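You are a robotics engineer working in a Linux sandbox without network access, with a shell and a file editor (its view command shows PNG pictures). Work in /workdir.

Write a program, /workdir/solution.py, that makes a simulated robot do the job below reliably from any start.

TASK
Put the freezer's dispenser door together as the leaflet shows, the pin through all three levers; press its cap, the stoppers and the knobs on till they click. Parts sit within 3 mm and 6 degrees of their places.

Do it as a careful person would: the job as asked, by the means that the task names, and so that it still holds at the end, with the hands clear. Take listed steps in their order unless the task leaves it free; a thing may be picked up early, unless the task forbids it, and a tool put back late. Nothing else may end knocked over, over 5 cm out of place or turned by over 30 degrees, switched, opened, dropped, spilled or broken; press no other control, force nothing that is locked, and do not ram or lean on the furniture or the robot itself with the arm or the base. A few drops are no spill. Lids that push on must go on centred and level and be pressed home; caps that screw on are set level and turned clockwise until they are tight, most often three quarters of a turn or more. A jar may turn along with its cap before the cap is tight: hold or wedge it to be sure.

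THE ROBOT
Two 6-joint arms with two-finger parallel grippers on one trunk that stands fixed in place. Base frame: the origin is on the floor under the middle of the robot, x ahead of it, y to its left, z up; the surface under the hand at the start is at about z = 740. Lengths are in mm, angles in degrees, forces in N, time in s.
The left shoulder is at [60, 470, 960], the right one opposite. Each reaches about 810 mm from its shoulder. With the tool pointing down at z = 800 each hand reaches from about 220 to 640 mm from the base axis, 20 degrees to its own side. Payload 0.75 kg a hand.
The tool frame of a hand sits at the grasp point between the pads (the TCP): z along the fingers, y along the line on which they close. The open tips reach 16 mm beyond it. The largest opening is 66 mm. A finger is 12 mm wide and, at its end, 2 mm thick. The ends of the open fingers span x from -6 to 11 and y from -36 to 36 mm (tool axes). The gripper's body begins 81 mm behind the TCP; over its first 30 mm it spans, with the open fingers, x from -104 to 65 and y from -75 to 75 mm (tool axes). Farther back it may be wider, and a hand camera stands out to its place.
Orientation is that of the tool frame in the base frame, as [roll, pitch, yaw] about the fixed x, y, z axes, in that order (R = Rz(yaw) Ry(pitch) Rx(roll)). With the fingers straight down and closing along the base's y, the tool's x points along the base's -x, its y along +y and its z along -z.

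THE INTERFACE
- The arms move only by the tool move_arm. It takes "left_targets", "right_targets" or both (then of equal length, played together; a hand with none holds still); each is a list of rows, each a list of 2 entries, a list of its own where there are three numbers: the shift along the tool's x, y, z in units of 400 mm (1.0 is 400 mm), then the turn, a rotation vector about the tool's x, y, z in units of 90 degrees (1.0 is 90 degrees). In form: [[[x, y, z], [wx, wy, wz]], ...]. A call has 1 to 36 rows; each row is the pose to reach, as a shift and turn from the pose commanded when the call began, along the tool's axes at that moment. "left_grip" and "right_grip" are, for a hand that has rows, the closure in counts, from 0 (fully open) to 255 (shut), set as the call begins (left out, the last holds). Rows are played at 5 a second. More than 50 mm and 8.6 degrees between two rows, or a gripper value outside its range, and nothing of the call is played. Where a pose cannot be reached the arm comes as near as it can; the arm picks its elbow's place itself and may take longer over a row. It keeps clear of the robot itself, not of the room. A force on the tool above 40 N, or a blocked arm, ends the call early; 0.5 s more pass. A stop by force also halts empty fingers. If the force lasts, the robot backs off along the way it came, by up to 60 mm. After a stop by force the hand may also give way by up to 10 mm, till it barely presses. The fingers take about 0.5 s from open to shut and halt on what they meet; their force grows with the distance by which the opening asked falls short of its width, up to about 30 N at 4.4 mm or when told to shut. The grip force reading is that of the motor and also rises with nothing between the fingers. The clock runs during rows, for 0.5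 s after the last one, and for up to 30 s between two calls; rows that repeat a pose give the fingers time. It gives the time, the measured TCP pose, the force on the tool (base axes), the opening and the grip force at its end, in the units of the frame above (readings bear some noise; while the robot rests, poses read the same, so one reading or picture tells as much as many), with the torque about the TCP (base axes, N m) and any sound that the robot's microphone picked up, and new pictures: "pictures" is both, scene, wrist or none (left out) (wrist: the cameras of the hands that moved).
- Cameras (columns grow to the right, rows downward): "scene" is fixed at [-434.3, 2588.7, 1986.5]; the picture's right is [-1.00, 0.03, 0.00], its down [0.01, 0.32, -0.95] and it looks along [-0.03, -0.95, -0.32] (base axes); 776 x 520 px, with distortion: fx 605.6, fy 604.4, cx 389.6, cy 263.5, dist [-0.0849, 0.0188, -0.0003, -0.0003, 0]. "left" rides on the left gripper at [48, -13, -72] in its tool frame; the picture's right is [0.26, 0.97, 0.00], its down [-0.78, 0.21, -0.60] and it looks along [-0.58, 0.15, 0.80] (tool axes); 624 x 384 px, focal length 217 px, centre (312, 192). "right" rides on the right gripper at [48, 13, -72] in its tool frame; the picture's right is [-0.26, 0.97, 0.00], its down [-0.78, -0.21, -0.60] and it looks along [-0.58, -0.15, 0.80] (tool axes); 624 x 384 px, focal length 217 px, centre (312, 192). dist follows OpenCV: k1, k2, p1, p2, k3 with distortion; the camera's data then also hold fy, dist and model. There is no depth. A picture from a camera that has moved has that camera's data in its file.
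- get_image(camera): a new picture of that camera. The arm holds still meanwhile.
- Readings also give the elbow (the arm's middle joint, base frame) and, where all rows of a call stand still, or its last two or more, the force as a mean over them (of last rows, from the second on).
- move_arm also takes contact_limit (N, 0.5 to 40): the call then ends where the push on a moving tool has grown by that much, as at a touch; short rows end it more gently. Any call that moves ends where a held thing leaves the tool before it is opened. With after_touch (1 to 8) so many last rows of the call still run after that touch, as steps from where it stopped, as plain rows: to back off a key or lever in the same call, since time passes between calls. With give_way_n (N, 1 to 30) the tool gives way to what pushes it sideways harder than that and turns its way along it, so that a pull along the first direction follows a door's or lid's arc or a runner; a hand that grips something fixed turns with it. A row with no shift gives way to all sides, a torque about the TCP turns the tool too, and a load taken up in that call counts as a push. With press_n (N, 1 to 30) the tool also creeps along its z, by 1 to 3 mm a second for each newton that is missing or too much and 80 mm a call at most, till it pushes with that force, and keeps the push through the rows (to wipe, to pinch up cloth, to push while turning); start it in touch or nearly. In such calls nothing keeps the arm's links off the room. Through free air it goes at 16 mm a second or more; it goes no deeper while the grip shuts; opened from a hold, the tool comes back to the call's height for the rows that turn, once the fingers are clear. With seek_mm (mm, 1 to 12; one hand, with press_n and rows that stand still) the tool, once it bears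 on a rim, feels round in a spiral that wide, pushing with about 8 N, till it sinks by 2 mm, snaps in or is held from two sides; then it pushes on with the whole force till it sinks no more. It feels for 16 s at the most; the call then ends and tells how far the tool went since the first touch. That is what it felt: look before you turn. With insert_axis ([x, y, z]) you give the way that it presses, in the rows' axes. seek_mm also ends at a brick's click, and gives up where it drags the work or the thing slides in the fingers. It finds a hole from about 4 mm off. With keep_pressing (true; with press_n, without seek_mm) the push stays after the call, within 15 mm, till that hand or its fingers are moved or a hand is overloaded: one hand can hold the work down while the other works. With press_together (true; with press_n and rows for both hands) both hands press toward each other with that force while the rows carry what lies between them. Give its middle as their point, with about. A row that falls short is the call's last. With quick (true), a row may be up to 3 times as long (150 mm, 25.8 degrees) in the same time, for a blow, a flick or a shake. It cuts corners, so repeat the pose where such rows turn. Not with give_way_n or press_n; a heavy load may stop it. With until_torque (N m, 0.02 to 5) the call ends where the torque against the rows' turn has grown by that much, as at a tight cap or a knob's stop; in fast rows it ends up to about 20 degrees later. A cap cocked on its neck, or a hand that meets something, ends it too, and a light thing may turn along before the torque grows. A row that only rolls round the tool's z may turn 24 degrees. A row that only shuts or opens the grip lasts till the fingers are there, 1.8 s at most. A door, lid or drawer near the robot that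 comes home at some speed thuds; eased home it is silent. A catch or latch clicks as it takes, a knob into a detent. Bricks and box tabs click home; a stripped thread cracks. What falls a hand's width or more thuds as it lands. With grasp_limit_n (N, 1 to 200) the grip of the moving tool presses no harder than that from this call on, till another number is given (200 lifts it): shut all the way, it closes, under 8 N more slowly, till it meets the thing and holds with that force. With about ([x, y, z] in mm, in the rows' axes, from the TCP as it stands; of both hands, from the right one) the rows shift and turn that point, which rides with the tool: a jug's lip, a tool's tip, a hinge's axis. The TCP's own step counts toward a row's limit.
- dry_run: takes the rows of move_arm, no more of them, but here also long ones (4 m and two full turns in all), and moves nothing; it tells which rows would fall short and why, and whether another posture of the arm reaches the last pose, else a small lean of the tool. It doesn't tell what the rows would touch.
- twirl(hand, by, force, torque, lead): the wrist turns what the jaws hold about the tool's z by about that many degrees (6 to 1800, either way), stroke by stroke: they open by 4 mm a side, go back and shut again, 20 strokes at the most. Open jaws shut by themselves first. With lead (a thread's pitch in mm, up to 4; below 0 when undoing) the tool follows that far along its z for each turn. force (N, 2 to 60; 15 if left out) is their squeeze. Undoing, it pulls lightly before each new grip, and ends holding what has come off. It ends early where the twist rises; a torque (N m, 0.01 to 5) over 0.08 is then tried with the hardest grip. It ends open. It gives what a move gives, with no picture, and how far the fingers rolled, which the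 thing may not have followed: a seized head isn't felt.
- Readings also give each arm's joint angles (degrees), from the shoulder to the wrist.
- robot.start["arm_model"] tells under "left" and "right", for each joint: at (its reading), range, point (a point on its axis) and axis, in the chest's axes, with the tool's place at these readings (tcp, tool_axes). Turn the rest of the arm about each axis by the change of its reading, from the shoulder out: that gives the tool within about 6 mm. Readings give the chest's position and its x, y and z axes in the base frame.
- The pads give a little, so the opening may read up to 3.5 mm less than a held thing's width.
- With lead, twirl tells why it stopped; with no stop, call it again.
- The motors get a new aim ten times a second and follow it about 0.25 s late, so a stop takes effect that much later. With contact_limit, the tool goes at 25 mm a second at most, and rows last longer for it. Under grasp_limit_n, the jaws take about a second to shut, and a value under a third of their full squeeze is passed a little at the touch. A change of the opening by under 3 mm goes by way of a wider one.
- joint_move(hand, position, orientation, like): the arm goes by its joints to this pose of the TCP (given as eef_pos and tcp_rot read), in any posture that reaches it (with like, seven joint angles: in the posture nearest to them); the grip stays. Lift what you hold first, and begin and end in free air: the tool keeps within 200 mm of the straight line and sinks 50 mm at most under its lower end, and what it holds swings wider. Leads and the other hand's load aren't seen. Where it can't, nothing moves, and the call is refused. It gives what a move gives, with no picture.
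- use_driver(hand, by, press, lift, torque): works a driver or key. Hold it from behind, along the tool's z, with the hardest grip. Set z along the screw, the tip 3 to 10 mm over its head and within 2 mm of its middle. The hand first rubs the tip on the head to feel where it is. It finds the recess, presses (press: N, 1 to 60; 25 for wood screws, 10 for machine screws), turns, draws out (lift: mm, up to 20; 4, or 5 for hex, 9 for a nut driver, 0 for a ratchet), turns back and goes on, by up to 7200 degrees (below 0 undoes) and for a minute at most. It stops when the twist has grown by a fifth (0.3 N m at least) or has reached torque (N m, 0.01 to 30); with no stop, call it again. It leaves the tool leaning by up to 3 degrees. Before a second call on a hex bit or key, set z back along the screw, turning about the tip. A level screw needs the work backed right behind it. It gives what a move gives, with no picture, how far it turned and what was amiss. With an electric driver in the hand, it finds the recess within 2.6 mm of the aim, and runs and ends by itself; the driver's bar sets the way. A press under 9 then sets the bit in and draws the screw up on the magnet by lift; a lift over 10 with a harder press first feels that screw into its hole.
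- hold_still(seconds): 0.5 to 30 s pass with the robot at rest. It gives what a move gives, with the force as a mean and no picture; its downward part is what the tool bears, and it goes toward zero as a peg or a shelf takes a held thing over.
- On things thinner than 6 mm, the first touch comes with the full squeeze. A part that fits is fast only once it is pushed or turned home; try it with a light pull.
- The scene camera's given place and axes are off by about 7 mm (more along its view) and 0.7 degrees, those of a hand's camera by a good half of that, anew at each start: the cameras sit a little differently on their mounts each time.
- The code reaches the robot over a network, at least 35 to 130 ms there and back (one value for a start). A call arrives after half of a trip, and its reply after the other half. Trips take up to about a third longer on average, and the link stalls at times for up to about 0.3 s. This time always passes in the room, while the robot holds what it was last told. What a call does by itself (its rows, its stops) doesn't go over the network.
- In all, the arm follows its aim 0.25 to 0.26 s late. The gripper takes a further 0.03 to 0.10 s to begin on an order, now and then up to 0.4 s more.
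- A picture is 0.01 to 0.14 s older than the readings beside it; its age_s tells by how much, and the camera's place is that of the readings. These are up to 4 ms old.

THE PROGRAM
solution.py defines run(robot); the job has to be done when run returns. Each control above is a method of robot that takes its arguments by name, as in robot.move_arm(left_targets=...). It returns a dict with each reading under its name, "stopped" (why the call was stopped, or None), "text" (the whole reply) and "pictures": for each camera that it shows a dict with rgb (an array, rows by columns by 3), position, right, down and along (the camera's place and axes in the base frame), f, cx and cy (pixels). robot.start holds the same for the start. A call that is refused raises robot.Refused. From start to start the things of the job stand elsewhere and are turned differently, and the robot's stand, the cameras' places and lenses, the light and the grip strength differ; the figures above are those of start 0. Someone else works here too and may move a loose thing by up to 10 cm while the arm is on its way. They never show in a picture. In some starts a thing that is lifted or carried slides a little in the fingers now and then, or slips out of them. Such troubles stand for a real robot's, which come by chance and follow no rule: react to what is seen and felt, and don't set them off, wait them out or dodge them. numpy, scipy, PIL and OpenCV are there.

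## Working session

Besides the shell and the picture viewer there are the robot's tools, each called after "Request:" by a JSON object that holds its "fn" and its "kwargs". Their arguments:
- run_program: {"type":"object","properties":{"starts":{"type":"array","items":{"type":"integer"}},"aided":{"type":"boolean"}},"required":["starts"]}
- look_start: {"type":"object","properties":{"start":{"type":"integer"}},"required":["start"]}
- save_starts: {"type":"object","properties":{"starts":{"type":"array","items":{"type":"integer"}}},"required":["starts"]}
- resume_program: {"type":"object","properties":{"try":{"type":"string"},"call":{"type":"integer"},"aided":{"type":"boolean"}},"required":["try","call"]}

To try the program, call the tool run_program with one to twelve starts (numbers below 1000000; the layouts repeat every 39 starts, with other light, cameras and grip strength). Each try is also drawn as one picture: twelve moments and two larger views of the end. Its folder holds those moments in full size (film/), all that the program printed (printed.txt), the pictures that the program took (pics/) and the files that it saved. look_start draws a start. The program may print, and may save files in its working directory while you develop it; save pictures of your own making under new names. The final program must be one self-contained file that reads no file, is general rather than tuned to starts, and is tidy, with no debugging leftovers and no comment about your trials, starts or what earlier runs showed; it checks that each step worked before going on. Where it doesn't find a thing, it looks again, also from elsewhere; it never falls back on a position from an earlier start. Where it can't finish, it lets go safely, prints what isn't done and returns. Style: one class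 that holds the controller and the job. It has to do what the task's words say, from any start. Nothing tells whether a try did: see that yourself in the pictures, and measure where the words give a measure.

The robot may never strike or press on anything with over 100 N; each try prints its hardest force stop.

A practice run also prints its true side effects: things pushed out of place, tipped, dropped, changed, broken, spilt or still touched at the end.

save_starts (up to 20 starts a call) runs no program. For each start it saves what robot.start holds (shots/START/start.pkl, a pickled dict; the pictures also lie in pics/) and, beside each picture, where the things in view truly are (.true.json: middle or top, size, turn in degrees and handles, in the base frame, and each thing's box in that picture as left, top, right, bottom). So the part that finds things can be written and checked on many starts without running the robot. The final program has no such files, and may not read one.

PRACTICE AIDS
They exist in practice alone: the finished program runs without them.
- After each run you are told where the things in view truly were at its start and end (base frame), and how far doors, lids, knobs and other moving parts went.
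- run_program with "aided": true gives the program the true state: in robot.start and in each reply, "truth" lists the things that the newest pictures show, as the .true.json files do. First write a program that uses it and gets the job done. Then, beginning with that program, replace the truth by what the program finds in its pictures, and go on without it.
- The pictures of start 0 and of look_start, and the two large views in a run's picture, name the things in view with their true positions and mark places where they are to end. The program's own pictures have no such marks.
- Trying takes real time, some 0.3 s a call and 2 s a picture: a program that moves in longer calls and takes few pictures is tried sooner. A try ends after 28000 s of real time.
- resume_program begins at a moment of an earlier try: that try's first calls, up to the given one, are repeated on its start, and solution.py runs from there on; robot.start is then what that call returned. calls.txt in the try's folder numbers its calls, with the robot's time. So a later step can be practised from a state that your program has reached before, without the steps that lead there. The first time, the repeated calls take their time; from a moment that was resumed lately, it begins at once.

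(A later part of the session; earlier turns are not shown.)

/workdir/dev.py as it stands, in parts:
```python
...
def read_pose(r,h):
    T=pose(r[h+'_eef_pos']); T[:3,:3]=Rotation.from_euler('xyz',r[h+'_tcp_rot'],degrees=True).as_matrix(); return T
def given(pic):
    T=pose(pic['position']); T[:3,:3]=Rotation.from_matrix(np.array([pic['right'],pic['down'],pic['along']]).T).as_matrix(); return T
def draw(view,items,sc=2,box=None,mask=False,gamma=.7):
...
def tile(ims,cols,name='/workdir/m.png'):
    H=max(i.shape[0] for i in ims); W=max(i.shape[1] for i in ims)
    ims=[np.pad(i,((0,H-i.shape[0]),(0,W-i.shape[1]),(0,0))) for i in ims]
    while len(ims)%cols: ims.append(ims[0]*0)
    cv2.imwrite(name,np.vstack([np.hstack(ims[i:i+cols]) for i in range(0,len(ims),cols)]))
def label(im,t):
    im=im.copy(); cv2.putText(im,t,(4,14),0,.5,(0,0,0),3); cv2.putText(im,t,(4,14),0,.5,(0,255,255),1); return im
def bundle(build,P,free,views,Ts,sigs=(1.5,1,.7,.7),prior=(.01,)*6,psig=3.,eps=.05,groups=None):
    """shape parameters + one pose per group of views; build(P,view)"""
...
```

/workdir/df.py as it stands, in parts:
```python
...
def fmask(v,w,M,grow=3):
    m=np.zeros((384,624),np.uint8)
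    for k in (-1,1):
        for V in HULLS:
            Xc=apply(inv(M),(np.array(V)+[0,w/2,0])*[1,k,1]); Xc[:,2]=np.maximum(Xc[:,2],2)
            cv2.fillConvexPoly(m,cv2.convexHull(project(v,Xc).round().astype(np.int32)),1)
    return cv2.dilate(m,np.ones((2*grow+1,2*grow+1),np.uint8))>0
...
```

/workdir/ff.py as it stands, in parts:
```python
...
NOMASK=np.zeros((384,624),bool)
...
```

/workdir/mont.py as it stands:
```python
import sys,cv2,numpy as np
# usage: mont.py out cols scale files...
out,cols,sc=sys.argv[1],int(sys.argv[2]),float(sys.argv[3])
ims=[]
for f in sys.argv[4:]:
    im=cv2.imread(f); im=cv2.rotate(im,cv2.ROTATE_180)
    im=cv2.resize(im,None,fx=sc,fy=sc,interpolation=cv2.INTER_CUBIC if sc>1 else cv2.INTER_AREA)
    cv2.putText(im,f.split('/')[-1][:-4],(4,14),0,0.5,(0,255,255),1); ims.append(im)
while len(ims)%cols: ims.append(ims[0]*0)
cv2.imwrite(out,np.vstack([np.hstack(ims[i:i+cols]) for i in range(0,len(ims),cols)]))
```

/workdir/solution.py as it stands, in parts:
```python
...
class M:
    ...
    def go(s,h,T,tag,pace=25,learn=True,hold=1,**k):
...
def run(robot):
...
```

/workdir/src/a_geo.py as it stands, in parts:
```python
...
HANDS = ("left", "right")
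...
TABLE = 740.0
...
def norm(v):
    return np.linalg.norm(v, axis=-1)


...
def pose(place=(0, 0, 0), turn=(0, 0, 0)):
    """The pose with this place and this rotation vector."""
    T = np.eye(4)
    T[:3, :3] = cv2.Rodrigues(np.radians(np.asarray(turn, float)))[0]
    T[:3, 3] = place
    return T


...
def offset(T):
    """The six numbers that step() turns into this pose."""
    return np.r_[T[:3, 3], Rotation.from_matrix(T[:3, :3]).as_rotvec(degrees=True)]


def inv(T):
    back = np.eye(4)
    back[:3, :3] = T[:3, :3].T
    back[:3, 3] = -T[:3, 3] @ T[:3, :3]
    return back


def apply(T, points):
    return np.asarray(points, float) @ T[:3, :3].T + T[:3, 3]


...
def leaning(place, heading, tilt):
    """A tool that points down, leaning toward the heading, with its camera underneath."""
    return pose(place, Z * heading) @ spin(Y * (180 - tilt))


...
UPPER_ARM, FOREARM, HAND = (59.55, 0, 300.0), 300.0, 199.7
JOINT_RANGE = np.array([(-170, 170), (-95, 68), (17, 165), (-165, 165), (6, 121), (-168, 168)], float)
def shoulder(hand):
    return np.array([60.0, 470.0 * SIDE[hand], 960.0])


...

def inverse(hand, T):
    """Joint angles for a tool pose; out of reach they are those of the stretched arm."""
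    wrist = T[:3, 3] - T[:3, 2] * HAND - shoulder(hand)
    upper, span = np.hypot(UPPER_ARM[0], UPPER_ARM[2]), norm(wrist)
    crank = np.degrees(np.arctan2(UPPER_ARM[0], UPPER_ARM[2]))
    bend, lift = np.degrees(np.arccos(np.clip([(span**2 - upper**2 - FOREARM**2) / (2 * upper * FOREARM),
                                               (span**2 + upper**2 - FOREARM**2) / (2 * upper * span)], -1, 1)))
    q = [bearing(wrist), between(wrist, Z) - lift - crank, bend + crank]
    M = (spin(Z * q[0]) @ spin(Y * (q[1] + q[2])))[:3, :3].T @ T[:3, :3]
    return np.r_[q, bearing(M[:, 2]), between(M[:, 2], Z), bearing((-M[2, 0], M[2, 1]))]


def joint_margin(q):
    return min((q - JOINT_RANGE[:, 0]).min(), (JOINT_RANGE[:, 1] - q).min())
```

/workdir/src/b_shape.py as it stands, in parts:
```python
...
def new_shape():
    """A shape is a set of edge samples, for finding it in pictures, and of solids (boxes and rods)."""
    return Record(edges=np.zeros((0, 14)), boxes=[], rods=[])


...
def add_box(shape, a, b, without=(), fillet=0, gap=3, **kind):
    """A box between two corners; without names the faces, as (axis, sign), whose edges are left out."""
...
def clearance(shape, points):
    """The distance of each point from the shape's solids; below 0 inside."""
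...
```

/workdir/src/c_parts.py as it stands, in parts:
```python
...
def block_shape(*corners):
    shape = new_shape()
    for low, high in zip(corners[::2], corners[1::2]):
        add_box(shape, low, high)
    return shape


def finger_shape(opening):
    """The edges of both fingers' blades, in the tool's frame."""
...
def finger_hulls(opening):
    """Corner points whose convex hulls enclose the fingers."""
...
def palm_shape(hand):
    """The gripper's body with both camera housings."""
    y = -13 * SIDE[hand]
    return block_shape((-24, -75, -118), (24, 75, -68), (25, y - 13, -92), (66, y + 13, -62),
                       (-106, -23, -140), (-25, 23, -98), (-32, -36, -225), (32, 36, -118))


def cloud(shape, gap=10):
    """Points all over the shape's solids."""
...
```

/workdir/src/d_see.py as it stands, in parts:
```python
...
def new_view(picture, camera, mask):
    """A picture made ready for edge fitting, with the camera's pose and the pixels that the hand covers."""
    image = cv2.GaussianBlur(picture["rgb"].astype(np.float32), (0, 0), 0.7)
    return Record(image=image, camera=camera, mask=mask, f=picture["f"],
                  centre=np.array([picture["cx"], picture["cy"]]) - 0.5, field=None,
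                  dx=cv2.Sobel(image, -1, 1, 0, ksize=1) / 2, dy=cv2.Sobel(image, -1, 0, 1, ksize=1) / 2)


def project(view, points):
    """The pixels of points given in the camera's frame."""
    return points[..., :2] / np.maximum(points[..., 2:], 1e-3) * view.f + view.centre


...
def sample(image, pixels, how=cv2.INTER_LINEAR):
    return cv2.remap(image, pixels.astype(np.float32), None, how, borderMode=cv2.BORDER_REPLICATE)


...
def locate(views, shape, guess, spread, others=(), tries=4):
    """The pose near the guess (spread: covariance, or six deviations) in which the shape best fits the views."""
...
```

```bash
cd /workdir; python - <<'E'
import re
s=open('src/a_geo.py').read()
a=s.index('def inverse(hand, T):'); 
s=s[:a]+'''def inverse(hand, T):
    """Joint angles for a tool pose, or for many; out of reach they are those of the stretched arm."""
    wrist = T[..., :3, 3] - T[..., :3, 2] * HAND - shoulder(hand)
    upper, crank, span = norm(UPPER_ARM), np.arctan2(UPPER_ARM[0], UPPER_ARM[2]), norm(wrist)
    bend, lift = np.arccos(np.clip([(span**2 - upper**2 - FOREARM**2) / (2 * upper * FOREARM),
                                    (span**2 + upper**2 - FOREARM**2) / (2 * upper * span)], -1, 1))
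    waist, slope = np.arctan2(wrist[..., 1], wrist[..., 0]), np.arccos(wrist[..., 2] / span) - lift
    forearm = Rotation.from_euler("ZY", np.stack([waist, slope + bend], -1)).as_matrix()
    M = forearm.swapaxes(-1, -2) @ T[..., :3, :3]
    return np.degrees(np.stack([waist, slope - crank, bend + crank, np.arctan2(M[..., 1, 2], M[..., 0, 2]),
                                np.arccos(M[..., 2, 2].clip(-1, 1)), np.arctan2(M[..., 2, 1], -M[..., 2, 0])], -1))


def joint_margin(q):
    return np.minimum(q - JOINT_RANGE[:, 0], JOINT_RANGE[:, 1] - q).min(-1)
'''
open('src/a_geo.py','w').write(s)
E
cat > plan1.py <<'E'
from dev import *
A=pickle.load(open('allp.pkl','rb'))
def hand_cloud(hand,opening):
    H=finger_hulls(opening); P=[cloud(palm_shape(hand),12),H[1],H[3]]
    for b in (H[0],H[2]):
        for t in np.linspace(0,1,8):
            c=b[:4]+t*(b[4:]-b[:4]); P+=[c]
    P=np.vstack(P); return P
def best(kind,p,D,sides=(0,),depths=(8,),top=None,flips=(0,)):
    out=[]
    for hand in HANDS:
        P=hand_cloud(hand,kind.width+12)
        C=np.array(list(itertools.product(range(-180,180,5),range(0,91,3),sides,depths,flips)),float)
        R=Rotation.from_euler('ZXYZ',np.c_[C[:,0],C[:,2],180-C[:,1],C[:,4]],degrees=True).as_matrix()
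        G=np.tile(np.eye(4),(len(C),1,1)); G[:,:3,:3]=R; G[:,:3,3]=np.r_[p,TABLE+top]-np.einsum('nij,nj->ni',R,np.c_[np.full(len(C),3.4),0*C[:,0],C[:,3]])
        ok=joint_margin(inverse(hand,G))>1; G,C=G[ok],C[ok]
        for g,c in zip(G,C):
            W=apply(inv(D)@g,P); m=W[:,2].min()+106; near=(W[:,2]<50)&(W[:,0]<80)&(np.abs(W[:,1])<160)&(W[:,0]>-80)
            if near.any(): m=min(m,clearance(SIMPLE,W[near]).min())
            out.append((round(m,1),hand[0],*map(int,c)))
    return max(out,default=None)
SIMPLE=block_shape((-46,-100,-100),(25,100,0),(25,-122,-100),(35.5,122,0),(35,-100,-100),(44,100,-10),(-46,-80,0),(-22,80,24))
if __name__=='__main__':
  for s in range(39):
    tr=A[s]; c=np.array([t for t in tr if t['name']=='dispenser door'][0]['centre']); D=pose((c[0]+1,c[1],DOOR_TOP))
    for t in tr:
        k={'prime stopper':STOPPER,'lever knob':KNOB,'pin cap':CAP}.get(t['name']); d=np.array(t['centre'][:2])-c[:2]
        if k is None or not(30<d[0]<150 and abs(d[1])<110): continue
        top={id(STOPPER):43,id(KNOB):32,id(CAP):19}[id(k)]
        print(s,t['name'][-4:],c[:2],d,best(k,t['centre'][:2],D,top=top),best(k,t['centre'][:2],D,(-15,0,15),(11,),top=top+1),flush=True)
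E
export OMP_NUM_THREADS=1; timeout 550 python plan1.py
```

```text
Traceback (most recent call last):
  File "/workdir/plan1.py", line 30, in <module>
    print(s,t['name'][-4:],c[:2],d,best(k,t['centre'][:2],D,top=top),best(k,t['centre'][:2],D,(-15,0,15),(11,),top=top+1),flush=True)
                                   ~~~~^^^^^^^^^^^^^^^^^^^^^^^^^^^^^
  File "/workdir/plan1.py", line 14, in best
    R=Rotation.from_euler('ZXYZ',np.c_[C[:,0],C[:,2],180-C[:,1],C[:,4]],degrees=True).as_matrix()
      ~~~~~~~~~~~~~~~~~~~^^^^^^^^^^^^^^^^^^^^^^^^^^^^^^^^^^^^^^^^^^^^^^^^^^^^^^^^^^^^
  File "scipy/spatial/transform/_rotation.pyx", line 1413, in scipy.spatial.transform._rotation.Rotation.from_euler
ValueError: Expected axis specification to be a non-empty string of upto 3 characters, got ZXYZ
```

```bash
cd /workdir; sed -i "s/from_euler('ZXYZ',np.c_\[C\[:,0\],C\[:,2\],180-C\[:,1\],C\[:,4\]\]/from_euler('ZXY',np.c_[C[:,0],C[:,2],180-C[:,1]]/" plan1.py; export OMP_NUM_THREADS=1; timeout 550 python plan1.py
```

```text
1 knob [469.   0.] [117.  26.] (np.float64(-4.7), 'l', -75, 45, 0, 8, 0) (np.float64(-3.0), 'l', -55, 42, -15, 11, 0)
2 pper [ 469. -100.] [108.  82.] (np.float64(-0.5), 'l', -70, 72, 0, 8, 0) (np.float64(7.7), 'l', -85, 60, 15, 11, 0)
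3 pper [ 519. -100.] [107. -41.] (np.float64(0.3), 'r', 60, 21, 0, 8, 0) (np.float64(5.8), 'r', 60, 33, 15, 11, 0)
6 pper [469.   0.] [113. -95.] (np.float64(25.7), 'r', 95, 54, 0, 8, 0) (np.float64(32.8), 'r', 110, 48, -15, 11, 0)
6 pper [469.   0.] [141.  48.] (np.float64(5.0), 'l', -75, 48, 0, 8, 0) (np.float64(20.1), 'l', -50, 36, -15, 11, 0)
7 knob [469.   0.] [116. -87.] (np.float64(14.5), 'r', 90, 57, 0, 8, 0) (np.float64(20.9), 'r', 110, 39, -15, 11, 0)
8 knob [419.  50.] [110. -86.] (np.float64(22.5), 'r', 100, 54, 0, 8, 0) (np.float64(25.3), 'r', 100, 54, 0, 11, 0)
8  cap [419.  50.] [89. 83.] (np.float64(10.5), 'l', 175, 6, 0, 8, 0) (np.float64(14.5), 'l', -170, 6, 0, 11, 0)
9 knob [ 469. -100.] [118. -73.] (np.float64(17.8), 'r', 100, 54, 0, 8, 0) (np.float64(22.9), 'r', 175, 0, -15, 11, 0)
12 knob [ 469. -150.] [129. -14.] (np.float64(13.5), 'r', 95, 54, 0, 8, 0) (np.float64(22.9), 'r', 175, 0, -15, 11, 0)
13  cap [419. -50.] [117. -12.] (np.float64(6.0), 'r', 100, 54, 0, 8, 0) (np.float64(10.5), 'r', 175, 0, -15, 11, 0)
15 knob [519.  50.] [ 95. -63.] (np.float64(-17.1), 'r', 65, 60, 0, 8, 0) (np.float64(-7.1), 'r', 75, 60, -15, 11, 0)
16 pper [ 469. -150.] [147. -61.] (np.float64(34.5), 'r', 45, 6, 0, 8, 0) (np.float64(38.3), 'r', -30, 9, 0, 11, 0)
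17 knob [419.   0.] [105. -66.] (np.float64(13.7), 'r', 105, 57, 0, 8, 0) (np.float64(22.9), 'r', -160, 0, -15, 11, 0)
19 knob [ 519. -100.] [132.  44.] (np.float64(-9.0), 'r', 30, 45, 0, 8, 0) (np.float64(-4.0), 'r', 45, 51, 15, 11, 0)
23 knob [ 469. -100.] [118. -92.] (np.float64(24.0), 'r', 175, 0, 0, 8, 0) (np.float64(28.0), 'r', 175, 0, 0, 11, 0)
23 knob [ 469. -100.] [145.  71.] (np.float64(-2.4), 'r', 55, 39, 0, 8, 0) (np.float64(7.0), 'r', 45, 42, 15, 11, 0)
25 knob [ 469. -100.] [107. -56.] (np.float64(6.9), 'r', 105, 45, 0, 8, 0) (np.float64(22.9), 'r', -175, 0, -15, 11, 0)
25 pper [ 469. -100.] [97. 59.] (np.float64(-3.8), 'r', 70, 24, 0, 8, 0) (np.float64(0.9), 'r', 70, 36, 15, 11, 0)
26 knob [519. -50.] [112. -63.] (np.float64(-3.5), 'r', 75, 45, 0, 8, 0) (np.float64(-0.4), 'r', 50, 33, 15, 11, 0)
26 knob [519. -50.] [132.   0.] (np.float64(-9.0), 'r', 30, 45, 0, 8, 0) (np.float64(-4.0), 'r', 45, 51, 15, 11, 0)
26 pper [519. -50.] [84. 71.] (np.float64(-3.6), 'l', -65, 75, 0, 8, 0) (np.float64(-2.8), 'l', -65, 72, -15, 11, 0)
27 knob [ 469. -100.] [108. -24.] (np.float64(-0.7), 'r', 95, 21, 0, 8, 0) (np.float64(22.9), 'r', -175, 0, -15, 11, 0)
28 pper [519.  50.] [119. -59.] (np.float64(-19.9), 'r', 50, 63, 0, 8, 0) (np.float64(-4.6), 'r', 35, 51, 15, 11, 0)
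29 knob [ 469. -100.] [136.   3.] (np.float64(8.8), 'r', 85, 42, 0, 8, 0) (np.float64(19.1), 'r', 50, 27, 15, 11, 0)
29 pper [ 469. -100.] [ 116. -103.] (np.float64(35.0), 'r', 170, 0, 0, 8, 0) (np.float64(38.7), 'r', 175, 3, 0, 11, 0)
30 knob [ 469. -100.] [110. -51.] (np.float64(7.8), 'r', 105, 36, 0, 8, 0) (np.float64(22.9), 'r', -170, 0, -15, 11, 0)
31 pper [419. -50.] [111.  46.] (np.float64(4.3), 'l', -95, 57, 0, 8, 0) (np.float64(13.5), 'l', -65, 30, -15, 11, 0)
31 pper [419. -50.] [125. -72.] (np.float64(35.0), 'r', 175, 0, 0, 8, 0) (np.float64(39.0), 'r', 175, 0, 0, 11, 0)
32 knob [ 469. -100.] [92. 30.] (np.float64(-4.2), 'r', 95, 60, 0, 8, 0) (np.float64(-2.8), 'r', 85, 48, 15, 11, 0)
32 pper [ 469. -100.] [122.  98.] (np.float64(7.8), 'l', -70, 69, 0, 8, 0) (np.float64(19.3), 'l', -85, 57, 15, 11, 0)
32  cap [ 469. -100.] [137. -52.] (np.float64(10.1), 'r', 90, 51, 0, 8, 0) (np.float64(13.7), 'r', 40, 12, 0, 11, 0)
33 knob [ 469. -100.] [ 89. -46.] (np.float64(8.0), 'r', -180, 0, 0, 8, 0) (np.float64(21.5), 'r', -180, 9, -15, 11, 0)
34 knob [ 419. -150.] [104.  99.] (np.float64(12.8), 'l', -80, 60, 0, 8, 0) (np.float64(22.9), 'r', -170, 0, -15, 11, 0)
34 knob [ 419. -150.] [116. -71.] (np.float64(24.0), 'r', 175, 0, 0, 8, 0) (np.float64(28.0), 'r', 175, 0, 0, 11, 0)
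36  cap [419. -50.] [100.  -5.] (np.float64(-1.0), 'r', 90, 60, 0, 8, 0) (np.float64(10.5), 'r', -165, 0, -15, 11, 0)
38 knob [419. -50.] [ 99. -94.] (np.float64(23.5), 'r', 175, 6, 0, 8, 0) (np.float64(27.5), 'r', 175, 6, 0, 11, 0)
```

```bash
cd /workdir; for r in runs/*; do echo $r $(ls $r/pics 2>/dev/null | grep -c png); done; cat runs/006_start0/solution.py | head -50; cat runs/008_start0/solution.py | head -40; cat lib.py | head -60
```

```text
runs/002_start1 3
runs/004_start0 16
runs/005_start0 31
runs/006_start0 30
runs/007_start0 63
runs/007_start6 63
runs/008_start0 3
runs/009_start0 3
runs/010_start0 12
runs/011_start0 10
runs/011_start6 10
runs/012_start0 25
runs/012_start6 25
import sys; sys.path.insert(0,'/workdir')
from lib import *
def run(robot):
    c=C(robot)
    # start 13: sharp right camera
    T=robot.start['truth']
    c.go('left',[300,400,1050],ori(-20,0),pic=None)
    def orbit(h,t,azs,tilts,d=110,uv=(312,120)):
        first=True
        for az in azs:
            for tl in tilts:
                R=ori(az,tl); p=campose(h,t,d,R,uv)
                if ik(h,p,R) is None: continue
                if first: c.go(h,[p[0],p[1],930],R,pic=None); first=False
                c.go(h,p,R)
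        p,R=c.cmd[h]; c.go(h,[p[0],p[1],930],R,pic=None)
    orbit('left',[313,282,790],[-130,-85,-40,5,50],[0],d=120,uv=(312,130))
    orbit('left',[313,282,780],[50,5,-40],[22],d=120,uv=(312,130))
    c.go('left',[400,380,930],ori(-20,0),pic=None)
    orbit('left',[447,406,752],[-20],[0,15],d=110,uv=(312,150))
    orbit('left',[565,367,800],[-10],[10,25],d=125,uv=(312,140))
    c.go('left',[330,250,1000],ori(-40,20),pic=None)
    c.go('right',[330,-200,950],ori(15,0),pic=None)
    orbit('right',[428,-201,765],[20],[0],d=100,uv=(312,160))
    orbit('right',[606,-309,770],[10],[10,30],d=105,uv=(312,160))
    # gripper views
    c.go('right',[400,-110,1000],ori(80,60),pic=None)
    for az,t in ((-90,0),(-45,0),(0,0),(0,45)):
        c.go('left',[400,110,1000],ori(az,t),pic=None)
        r=robot.get_image(camera='right'); r['hand']='right'; c.log.append(r)
    c.go('left',[400,110,1000],ori(0,45),grip=255,hold=4)
    r=robot.get_image(camera='right'); r['hand']='right'; c.log.append(r)
    print(r.keys())
    c.go('right',[400,-110,1000],ori(80,60),grip=255,hold=4)
    for g in (200,150,100,50,0):
        r=c.go('right',[400,-110,1000],ori(80,60),grip=g,hold=4); print(g,r['right_grip_width'],r['right_finger_force'])
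    c.save()
import sys; sys.path.insert(0,'/workdir')
from lib import *
J=[0,1,3,4,5,6]
def run(robot):
    c=C(robot)
    def sync(h,p,R):
        r=robot.joint_move(hand=h,position=list(map(float,p)),orientation=list(Rot.from_matrix(R).as_euler('xyz',degrees=True)))
        c.cmd[h]=(np.array(p,float),R); r['hand']=h; r['cmd']=c.cmd[h]; r['tag']='sync'; c.log.append(r); return r
    def goq(h,q,tag,pic=None,hold=0,n=None):
        r=c.go(h,*fk(h,q),pic=pic,hold=hold); r['tag']=tag; return r
    sync('left',[330,330,1010],DOWN)
    h='right'; p=np.array([440,-60,930.]); R=ori(45,25); sync(h,p,R); q0=ik(h,p,R)
    for j,amp in ((5,1.5),(1,2.5),(3,2.5),(0,1)):
        e=np.eye(7)[j]; goq(h,q0,'x')
        for a in list(np.arange(1,13))+list(np.arange(11,-8,-1)): goq(h,q0+e*a*amp/12,f'j{j+1}')
    for n,d in (('rad',Rz(45)[:,0]),('z',np.array([0,0,1.]))):
        goq(h,q0,'x')
        for a in list(np.arange(1,16))+list(np.arange(14,-15,-1)): c.go(h,p+d*a*(1 if n=='rad' else 1.5),R,pic=None,hold=0)['tag']=n
    for k in range(8):
        c.go(h,p+[0,0,30],R,pic=None,hold=0)['tag']='x'; c.go(h,p,R,pic=None,hold=0,step=10)['tag']='rep'
    c.save()
import numpy as np, cv2, pickle, json
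from scipy.spatial.transform import Rotation as Rot
np.set_printoptions(suppress=True,linewidth=200,precision=2)
def rpy(a): return Rot.from_euler('xyz',a,degrees=True).as_matrix()
DOWN=np.diag([-1.,1,-1])
def Rz(a):
    c,s=np.cos(np.radians(a)),np.sin(np.radians(a)); return np.array([[c,-s,0],[s,c,0],[0,0,1.]])
def Ry(a):
    c,s=np.cos(np.radians(a)),np.sin(np.radians(a)); return np.array([[c,0,s],[0,1.,0],[-s,0,c]])
def Rx(a):
    c,s=np.cos(np.radians(a)),np.sin(np.radians(a)); return np.array([[1.,0,0],[0,c,-s],[0,s,c]])
SH={'left':np.array([60.,470,960]),'right':np.array([60.,-470,960])}
SG={'left':-1,'right':1}
CAMP={'left':np.array([48.,-13,-72]),'right':np.array([48.,13,-72])}
def camR(h):
    s=SG[h]; r=np.array([-0.2588*s,0.9659,0]); a=np.array([-0.58,-0.155*s,0.80]); a-=r*(a@r); a/=np.linalg.norm(a)
    return np.array([r,np.cross(a,r),a]).T
def fk(h,q):
    R=Rz(SG[h]*q[0])@Ry(q[1]); e=SH[h]+R@np.array([59.55,0,300.]); R=R@Ry(q[3]); w=e+R@np.array([0,0,300.])
    R=R@Rz(SG[h]*q[4])@Ry(q[5])@Rz(SG[h]*q[6])
    return w+R[:,2]*199.7,R
def ik(h,p,R):
    w=np.asarray(p)-R[:,2]*199.7-SH[h]; az=np.degrees(np.arctan2(w[1],w[0])); r=np.hypot(w[0],w[1]); d=np.hypot(r,w[2])
    a,b=305.85,300.
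    if d>603: return None
    e=np.degrees(np.arccos((d*d-a*a-b*b)/(2*a*b)))
    u=np.degrees(np.arctan2(r,w[2])-np.arccos((a*a+d*d-b*b)/(2*a*d)))
    q2=u-11.23; q4=e+11.23
    M=(Rz(az)@Ry(q2+q4)).T@R
    q6=np.degrees(np.arccos(M[2,2])); q5=np.degrees(np.arctan2(M[1,2],M[0,2])); q7=np.degrees(np.arctan2(M[2,1],-M[2,0]))
    return np.array([SG[h]*az,q2,0,q4,SG[h]*q5,q6,SG[h]*q7])
def ori(az,tilt,roll=0): return Rz(az)@Ry(-tilt)@DOWN@Rz(roll)
def azim(h,p): return np.degrees(np.arctan2(p[1]-SH[h][1],p[0]-SH[h][0]))
def campose(h,target,dist,R,uv=(312,192)):
    d=np.array([(uv[0]-312)/217.2,(uv[1]-192)/217.2,1]); d/=np.linalg.norm(d)
    return np.array(target,float)-R@camR(h)@d*dist-R@CAMP[h]
class C:
    def __init__(s,robot):
        s.r=robot; s.last=robot.start
        s.cmd={h:(np.array(s.last[h+'_eef_pos']),rpy(s.last[h+'_tcp_rot'])) for h in ('left','right')}
        s.log=[]; s.verbose=False
    def go(s,h,p,R,pic='wrist',step=30,hold=2,grip=None,**k):
        p0,R0=s.cmd[h]; p=np.array(p,float)
        q=ik(h,p,R)
        if q is None: print('UNREACHABLE',h,p); return
        d=R0.T@(p-p0); w=Rot.from_matrix(R0.T@R).as_rotvec(degrees=True)
        n=int(min(34,max(1,np.ceil(np.linalg.norm(d)/step),np.ceil(np.linalg.norm(w)/7))))
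        rows=[[list(d*(i/n)/400),list(w*(i/n)/90)] for i in range(1,n+1)]
        rows+=[rows[-1]]*hold
        if pic: k['pictures']=pic
        if grip is not None: k[h+'_grip']=grip
        r=s.r.move_arm(**{h+'_targets':rows},**k)
        s.cmd[h]=(p,R); s.last=r
        pm=np.array(r[h+'_eef_pos']); Rm=rpy(r[h+'_tcp_rot'])
        if s.verbose: print(len(s.log),h,p.round(1),'err',(pm-p).round(1),Rot.from_matrix(Rm@R.T).as_rotvec(degrees=True).round(1),r['stopped'],r[h+'_ft_force'],'dq',(np.array(r[h+'_joint angles'])-q).round(1),r[h+'_grip_width'],'OUT' if 'out of reach' in r['text'] else '')
        r['hand']=h; r['cmd']=(p,R)
        s.log.append(r)
        return r
    def save(s): pickle.dump(s.log,open('log.pkl','wb'))
```

```bash
cd /workdir; ls runs/006_start0/pics/*.png | tail -14 | xargs -n1 basename | tr '\n' ' '; F=$(ls runs/006_start0/pics/*_right.png | tail -12 | head -6); python mont.py m.png 2 1 $F
```

```text
038_right.png 040_right.png 045_right.png 048_right.png 050_right.png 053_right.png 054_left.png 055_right.png 056_right.png 057_right.png 059_right.png 060_right.png 061_right.png 063_right.png 
```

View /workdir/m.png

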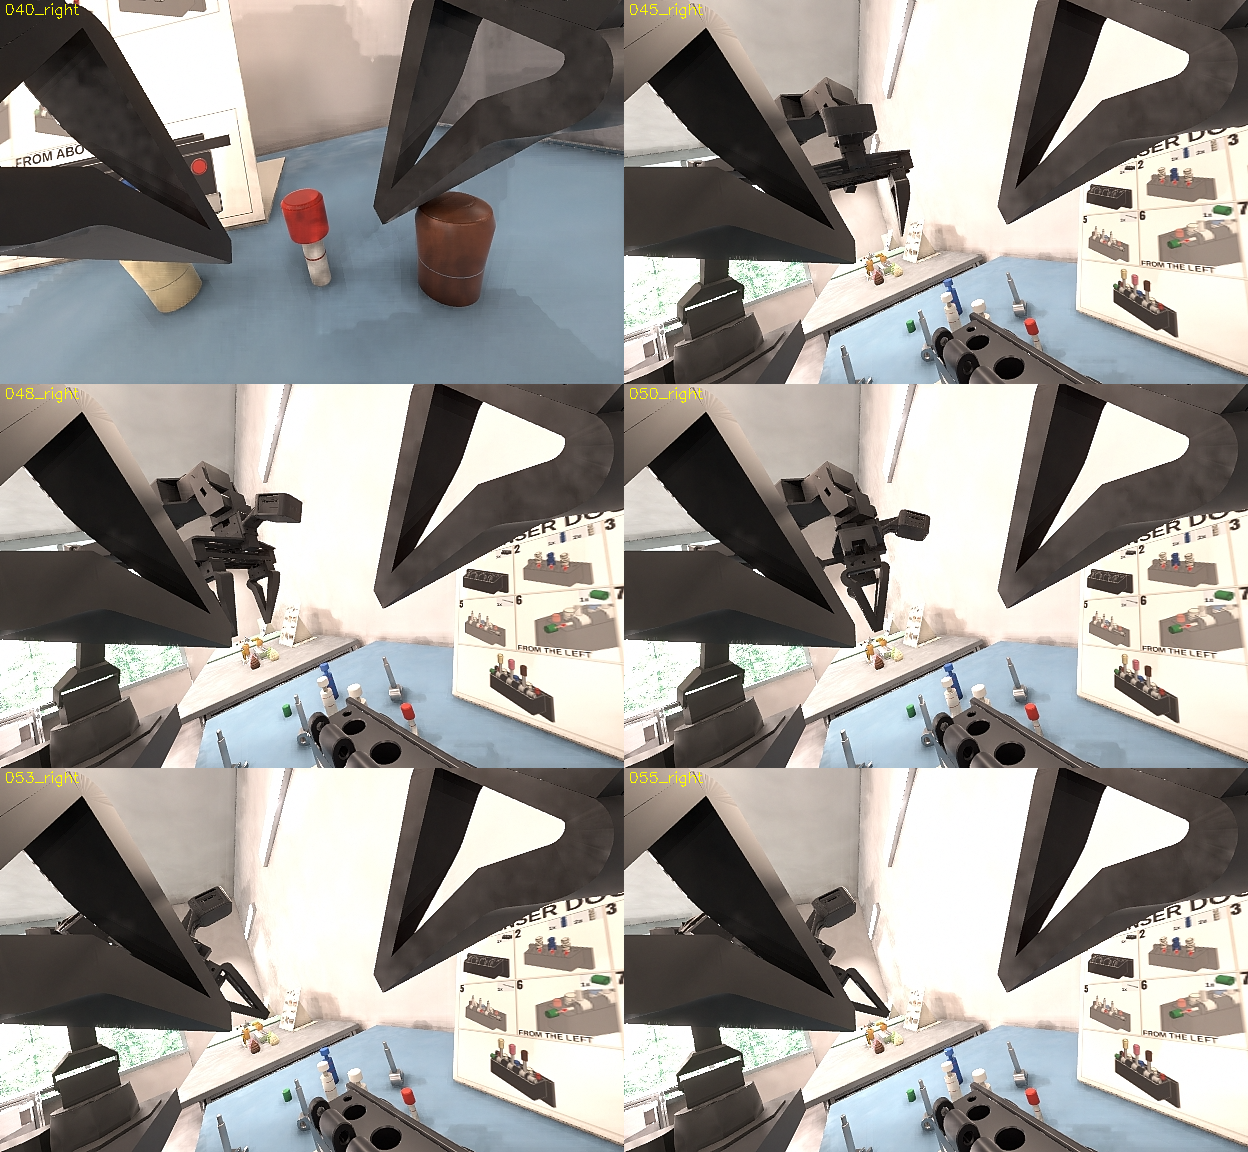

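```bash
cd /workdir; python - <<'E'
s=open('solution.py').read()
s=s[:s.index('def run(robot)')]+'''def run(robot):
    m=M(robot)
    for sub,obs,k in (('right','left',1),('left','right',-1)):
        m.go(obs,leaning((380,260*k,1050),-60*k,40),'x'); m.go(sub,leaning((380,-260*k,1050),60*k,40),'x')
        m.go(sub,leaning((380,-100*k,960),30*k,0),'x')
        m.go(obs,leaning((380,120*k,1050),-90*k,85),'x'); m.go(obs,leaning((380,30*k,1050),-90*k,85),'x')
        for az,grip in ((0,0),(0,150),(-45,150),(-90,150),(-90,0),(-45,0),(0,0),(45,0),(90,0)):
            m.go(sub,leaning((380,-100*k,960),az*k,0),'x',**{sub+'_grip':grip},hold=3)
            m.now['pictures']=robot.get_image(camera=obs)['pictures']; m.now['tag']='pic'
        m.go(sub,leaning((380,-100*k,960),30*k,0),'x')
        m.go(obs,leaning((380,120*k,1050),-90*k,85),'x')
    pickle.dump(m.log,open('log.pkl','wb'))
'''
open('solution.py','w').write(s)
E
python - <<'E'
import pickle
print({tuple(pickle.load(open(f'/workdir/shots/{s}/start.pkl','rb'))['chest position']) for s in range(40)})
A=pickle.load(open('/workdir/allp.pkl','rb'))
print({tuple(t['foot_top_z']) for s in range(40) for t in A[s]})
E
```

```text
{(-0.1, -0.1, 959.9), (0.1, 0.0, 960.0), (-0.0, 0.1, 960.0), (-0.0, -0.0, 959.9), (-0.1, 0.0, 960.0), (0.0, -0.2, 960.0), (-0.1, 0.0, 960.1), (0.0, 0.1, 960.1), (0.0, 0.1, 960.2), (0.1, -0.0, 959.9), (-0.2, 0.1, 960.0), (0.1, 0.1, 960.0), (-0.1, -0.0, 959.9), (0.2, 0.1, 960.1), (0.2, -0.2, 960.1), (-0.2, -0.2, 960.2), (-0.1, 0.1, 960.1), (0.1, 0.0, 959.7), (-0.0, -0.1, 960.0), (0.0, 0.2, 960.1), (-0.0, -0.1, 960.1), (-0.2, -0.1, 960.1), (-0.2, -0.1, 960.2), (0.0, -0.0, 960.0), (0.0, -0.1, 959.9), (-0.2, -0.1, 959.9)}
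{(740.0, 764.0), (740.0, 828.0), (748.0, 870.0), (740.0, 782.0), (740.0, 830.0), (740.0, 788.0), (751.0, 773.0), (740.0, 1005.0)}
```

Request:
{"fn": "run_program", "kwargs": {"starts": [13], "aided": true}}

```text
start 13: the program ran to its end; ended at 88 s after 50 calls; force stops 0; side effects: none; picture: runs/013_start13/film.png
truly, at the start (base frame, mm): draw valve middle [645.0, 170.0, 784.0], turned 7.0 degrees; draw lever middle [442.0, 198.0, 785.0], turned 136.0 degrees; twist valve middle [468.0, 389.0, 784.0], turned 43.0 degrees; draw lever middle [305.0, 340.0, 785.0], turned 67.0 degrees; draw valve middle [533.0, 172.0, 784.0], turned -18.0 degrees; draw lever middle [603.0, 271.0, 785.0], turned 16.0 degrees; pivot pin middle [295.0, -276.0, 762.0], turned 0.0 degrees; lever knob middle [575.0, -189.0, 761.0], turned -144.0 degrees; lever knob middle [539.0, 91.0, 761.0], turned -44.0 degrees; lever knob middle [453.0, -428.0, 761.0], turned -34.0 degrees; prime stopper middle [349.0, -268.0, 764.0], turned 40.0 degrees; prime stopper middle [598.0, -365.0, 764.0], turned 89.0 degrees; pin cap middle [536.0, -62.0, 752.0], turned -89.0 degrees; dispenser door middle [419.0, -50.0, 809.0], turned -90.0 degrees
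truly, at the end (base frame, mm): draw valve middle [645.0, 170.0, 784.0], turned 7.0 degrees; draw lever middle [442.0, 198.0, 785.0], turned 136.0 degrees; twist valve middle [468.0, 389.0, 784.0], turned 43.0 degrees; draw lever middle [305.0, 340.0, 785.0], turned 67.0 degrees; draw valve middle [533.0, 172.0, 784.0], turned -18.0 degrees; draw lever middle [603.0, 271.0, 785.0], turned 16.0 degrees; pivot pin middle [295.0, -276.0, 762.0], turned 0.0 degrees; lever knob middle [575.0, -189.0, 761.0], turned -144.0 degrees; lever knob middle [539.0, 91.0, 761.0], turned -44.0 degrees; lever knob middle [453.0, -428.0, 761.0], turned -34.0 degrees; dispenser door middle [419.0, -50.0, 809.0], turned -90.0 degrees; leaflet middle [736.0, -166.0, 873.0], turned -87.0 degrees
```

```bash
cd /workdir; cat > hg.py <<'E'
from dev import *
L=pickle.load(open('runs/013_start13/log.pkl','rb')); P=[r for r in L if r['tag']=='pic']
if __name__=='__main__':
    ims=[]
    for i,r in enumerate(P):
        h=list(r['pictures'])[0]; im=cv2.rotate(r['pictures'][h]['rgb'][:,:,::-1],cv2.ROTATE_180); im=(255*(im/255.)**.6).astype(np.uint8)
        ims.append(label(im[60:384,170:460],'%d %s'%(i,h)))
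    tile(ims,6)
E
python hg.py
```

```text
(no output)
```

View /workdir/m.png

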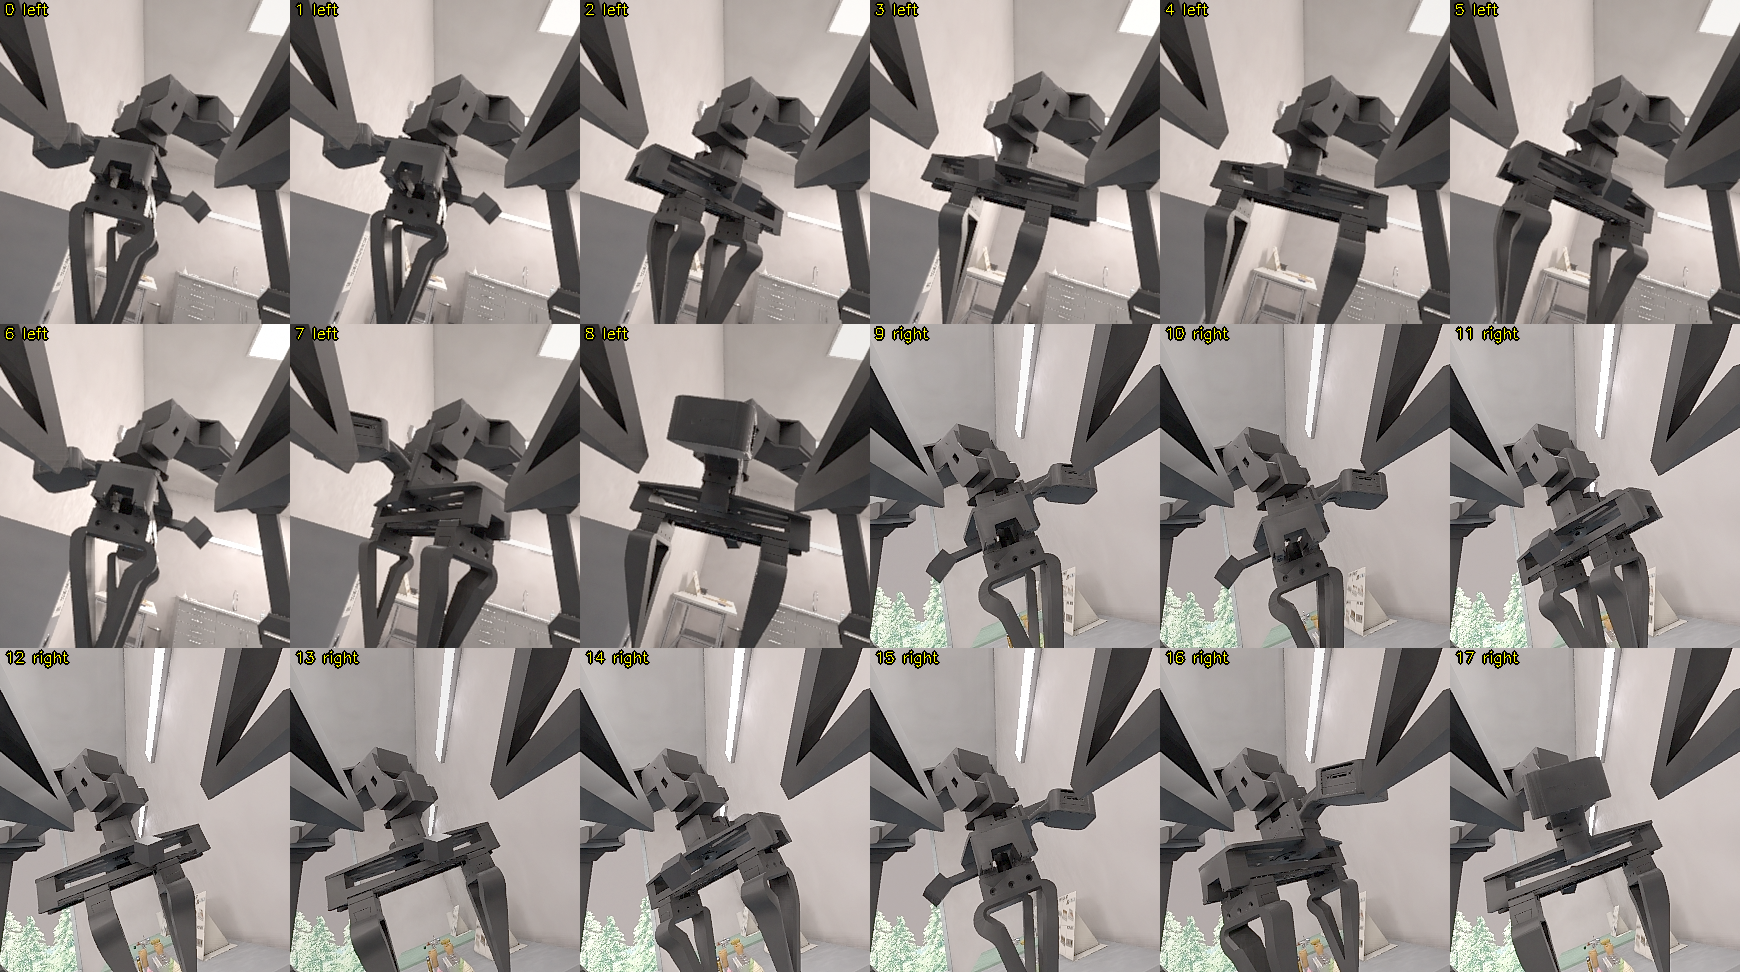

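```bash
cd /workdir; cat > hg2.py <<'E'
from hg import *
from df import fmask,NOMASK
S=pickle.load(open('shots/13/start.pkl','rb')); MO={}; GM={}
for h in HANDS:
    pic=S['pictures'][h]; M=inv(read_pose(S,h))@given(pic); f=locate([new_view(pic,M,NOMASK)],finger_shape(66),np.eye(4),[3.5]*3+[.4]*3); MO[h]=inv(f.pose)@M; GM[h]=M
def palm(p,key):
    g=Record(**p); sub,w=key; s=finger_shape(w)
    add_box(s,(g.x0,-g.by,g.z1),(g.x1,g.by,g.z0),crease=True)
    for k in (-1,1): add_box(s,(g.c0,k*(w/2+g.cy0),g.z0),(g.c1,k*(w/2+g.cy1),g.cz),[(2,-1)],crease=True,gap=2)
    c=new_shape(); add_box(c,(-g.a,-g.b,g.d0),(g.a,g.b,g.d1),gap=1.7,crease=True); T=GM[sub]
    e=c.edges; e[:,:3]=apply(T,e[:,:3]); e[:,3:6]=e[:,3:6]@T[:3,:3].T; e[:,6:9]=e[:,6:9]@T[:3,:3].T; s.edges=np.vstack([s.edges,e]); return s
PP=dict(x0=-24,x1=20,by=75,z0=-81,z1=-115,c0=-27,c1=15,cy0=8,cy1=25,cz=-60,a=9,b=9,d0=-19,d1=-1)
V=[];Ts=[]
for r in P:
    h=list(r['pictures'])[0]; sub=r['hand']; v=new_view(r['pictures'][h],read_pose(r,h)@MO[h],None); v.mask=fmask(v,66,MO[h]); v.key=(sub,round(r[sub+'_grip_width'],1)); v.rgb=r['pictures'][h]['rgb']
    f=locate([v],palm(PP,v.key),read_pose(r,sub),[10,10,10,2.5,2.5,4],tries=8); V.append(v); Ts.append(f.pose); print(offset(inv(read_pose(r,sub))@f.pose),round(f.score,2))
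pickle.dump((V,Ts),open('hg.pkl','wb'))
tile([draw(V[i],[(palm(PP,V[i].key),Ts[i])],2.5,(190,150,430,384),gamma=.5) for i in (1,4,7,9,12,14)],3)
E
python hg2.py
```

```text
[-11.43 -11.27 -12.51   6.07   0.8   -1.18] 0.33
[-8.79 -8.68 -9.34  4.34  1.89 -1.64] 0.35
[-9.45  2.89 -5.44  0.85  1.29  0.84] 0.28
[-4.1  10.56 -5.92  0.81  1.59  1.21] 0.34
[-1.5  11.16 -5.17 -0.23  1.33  3.72] 0.35
[-4.46  9.93 -3.67 -0.76 -0.48  5.62] 0.28
[-10.52 -13.54 -12.35   7.51   1.28  -3.51] 0.37
[  7.65 -23.19  -8.25  -0.01  -2.57  -1.14] 0.32
[  2.4  -12.28  -3.68   1.34  -0.79   4.12] 0.31
[ 4.25 23.65  4.86 -2.61 -2.62  0.27] 0.38
[ 3.77 17.35  6.09 -3.86 -1.6   2.56] 0.4
[-12.51  13.87   7.02   4.18  -0.66   3.24] 0.33
[-7.21 -3.21  8.17  7.18  3.71 -3.81] 0.35
[-7.69 -3.23  7.7   7.38  3.65 -3.88] 0.36
[-11.55   6.34   7.65   6.32  -1.43  -4.79] 0.34
[ 5.34 24.33  6.1  -2.11 -2.02 -0.13] 0.36
[27.34 20.63  9.89 -4.13 -1.79  2.45] 0.37
[13.44  0.56  8.54 -5.16  2.09 -3.16] 0.31
```

View /workdir/m.png

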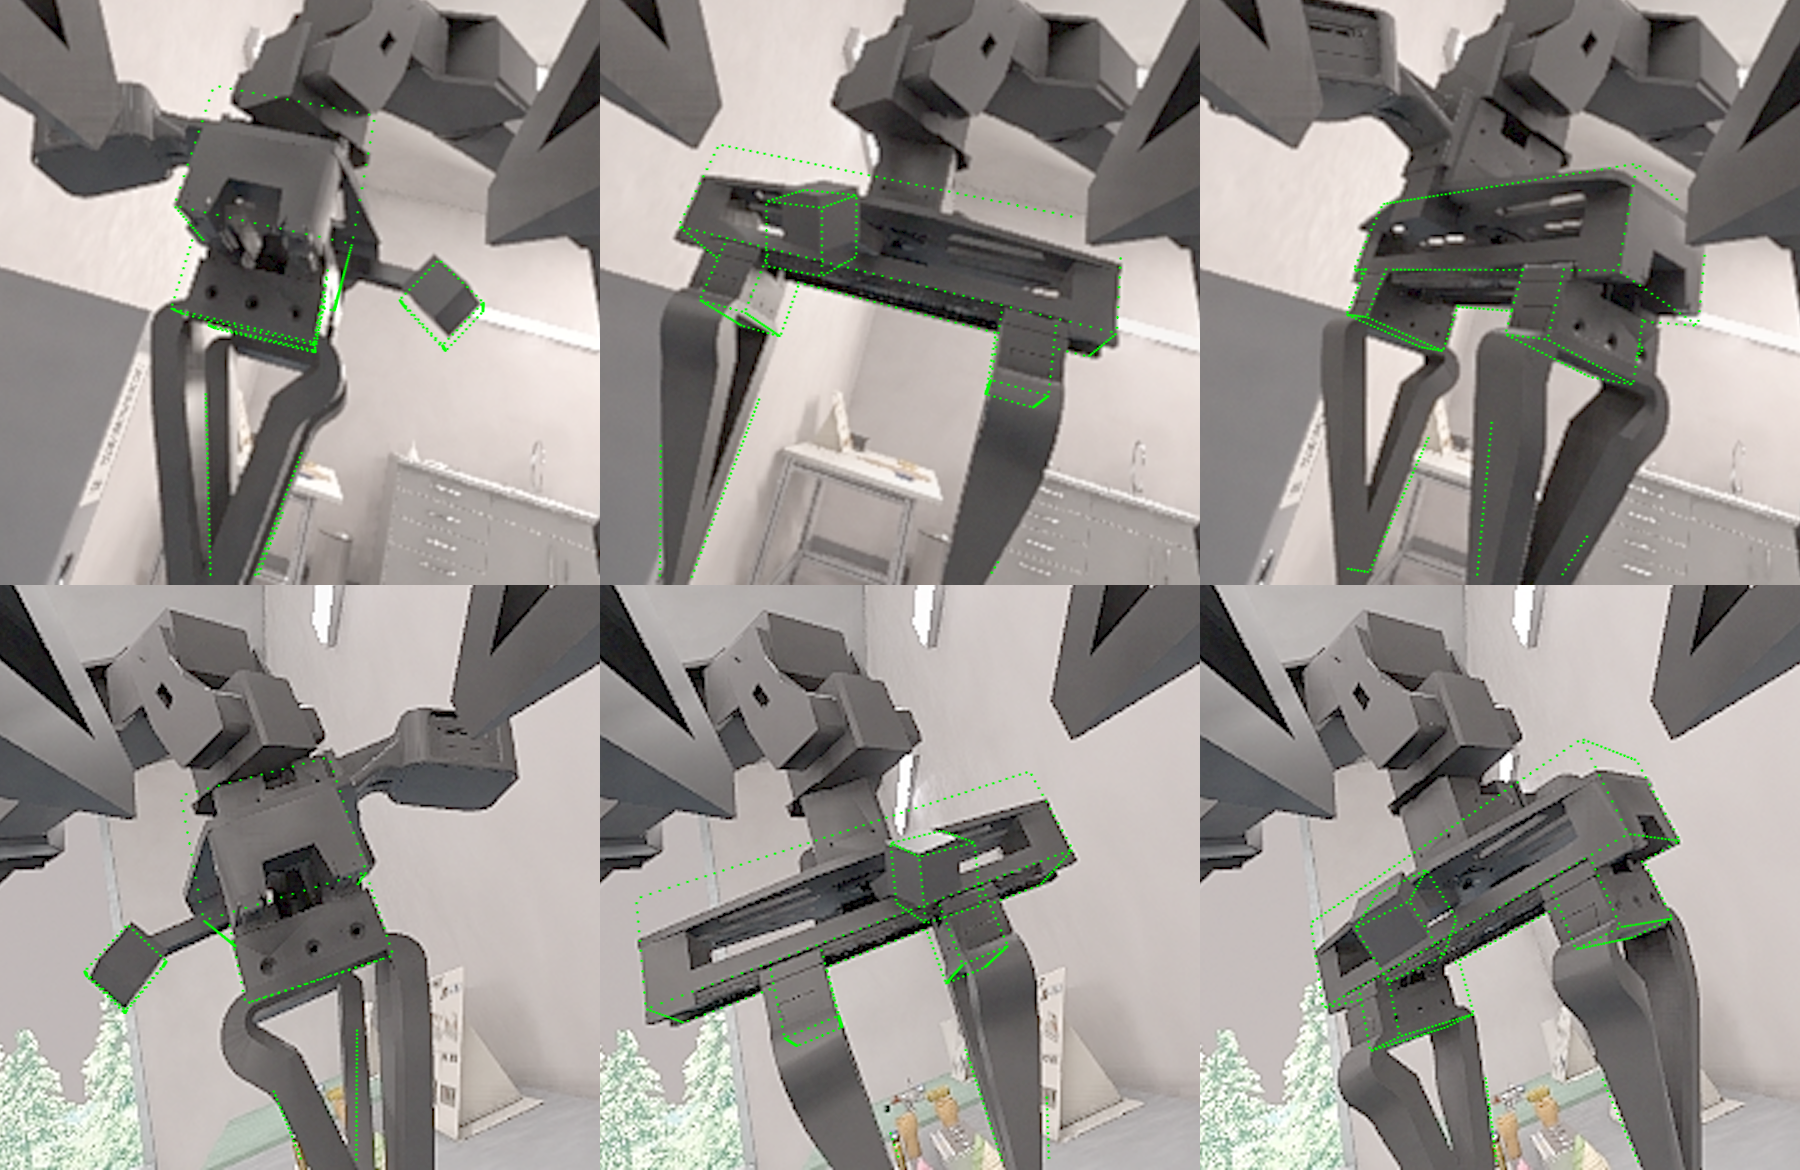

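```bash
cd /workdir; sed -i 's/^V=\[\];Ts=\[\]/if __name__!="__main__": raise SystemExit\nV=[];Ts=[]/' hg2.py; cat > hg3.py <<'E'
src=open('hg2.py').read().split('if __name__')[0]; exec(src)
V,Ts=pickle.load(open('hg.pkl','rb')); PP.update(z1=-107,a=8,b=8,d0=-17,d1=-1)
Ts=[locate([v],palm(PP,v.key),T,[3,3,3,1.5,1.5,1.5]).pose for v,T in zip(V,Ts)]
Q,Ts,st=bundle(palm,PP,[k for k in PP if k!='by'],V,Ts,(1.5,1.2,1,.8,.7),eps=.02); print({k:round(v,1) for k,v in Q.items()},st.mean(0))
# rectified side views with a 10 mm grid
def rect(i,y,fn=lambda u,v,y:np.stack([u,0*u+y,v],-1)):
    u,v=np.meshgrid(np.arange(-120,80,.25),np.arange(-170,20,.25)); px=project(V[i],apply(inv(V[i].camera)@Ts[i],fn(u,v,y)))
    im=sample(V[i].rgb[:,:,::-1].copy(),px,cv2.INTER_CUBIC); im=(255*(im/255.)**.5).astype(np.uint8)
    for a in range(-120,80,10): im[::3,(a+120)*4]=(0,255,0) if a%50 else (0,0,255)
    for a in range(-170,20,10): im[(a+170)*4,::3]=(0,255,0) if a%50 else (0,0,255)
    return im
print([apply(inv(Ts[i]),V[i].camera[:3,3]).round() for i in (9,10)])
tile([rect(10,23*np.sign(apply(inv(Ts[10]),V[10].camera[:3,3])[1])),rect(1,23*np.sign(apply(inv(Ts[1]),V[1].camera[:3,3])[1]))],2)
E
python hg3.py
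```

```text
{'x0': np.float64(-21.6), 'x1': np.float64(18.6), 'by': 75, 'z0': np.float64(-77.1), 'z1': np.float64(-101.7), 'c0': np.float64(-24.5), 'c1': np.float64(15.9), 'cy0': np.float64(8.4), 'cy1': np.float64(25.0), 'cz': np.float64(-56.6), 'a': np.float64(7.3), 'b': np.float64(9.8), 'd0': np.float64(-14.1), 'd1': np.float64(1.4)} [395.56   0.41   0.56]
[array([   9., -219.,  -58.]), array([   1., -216.,  -69.])]
```

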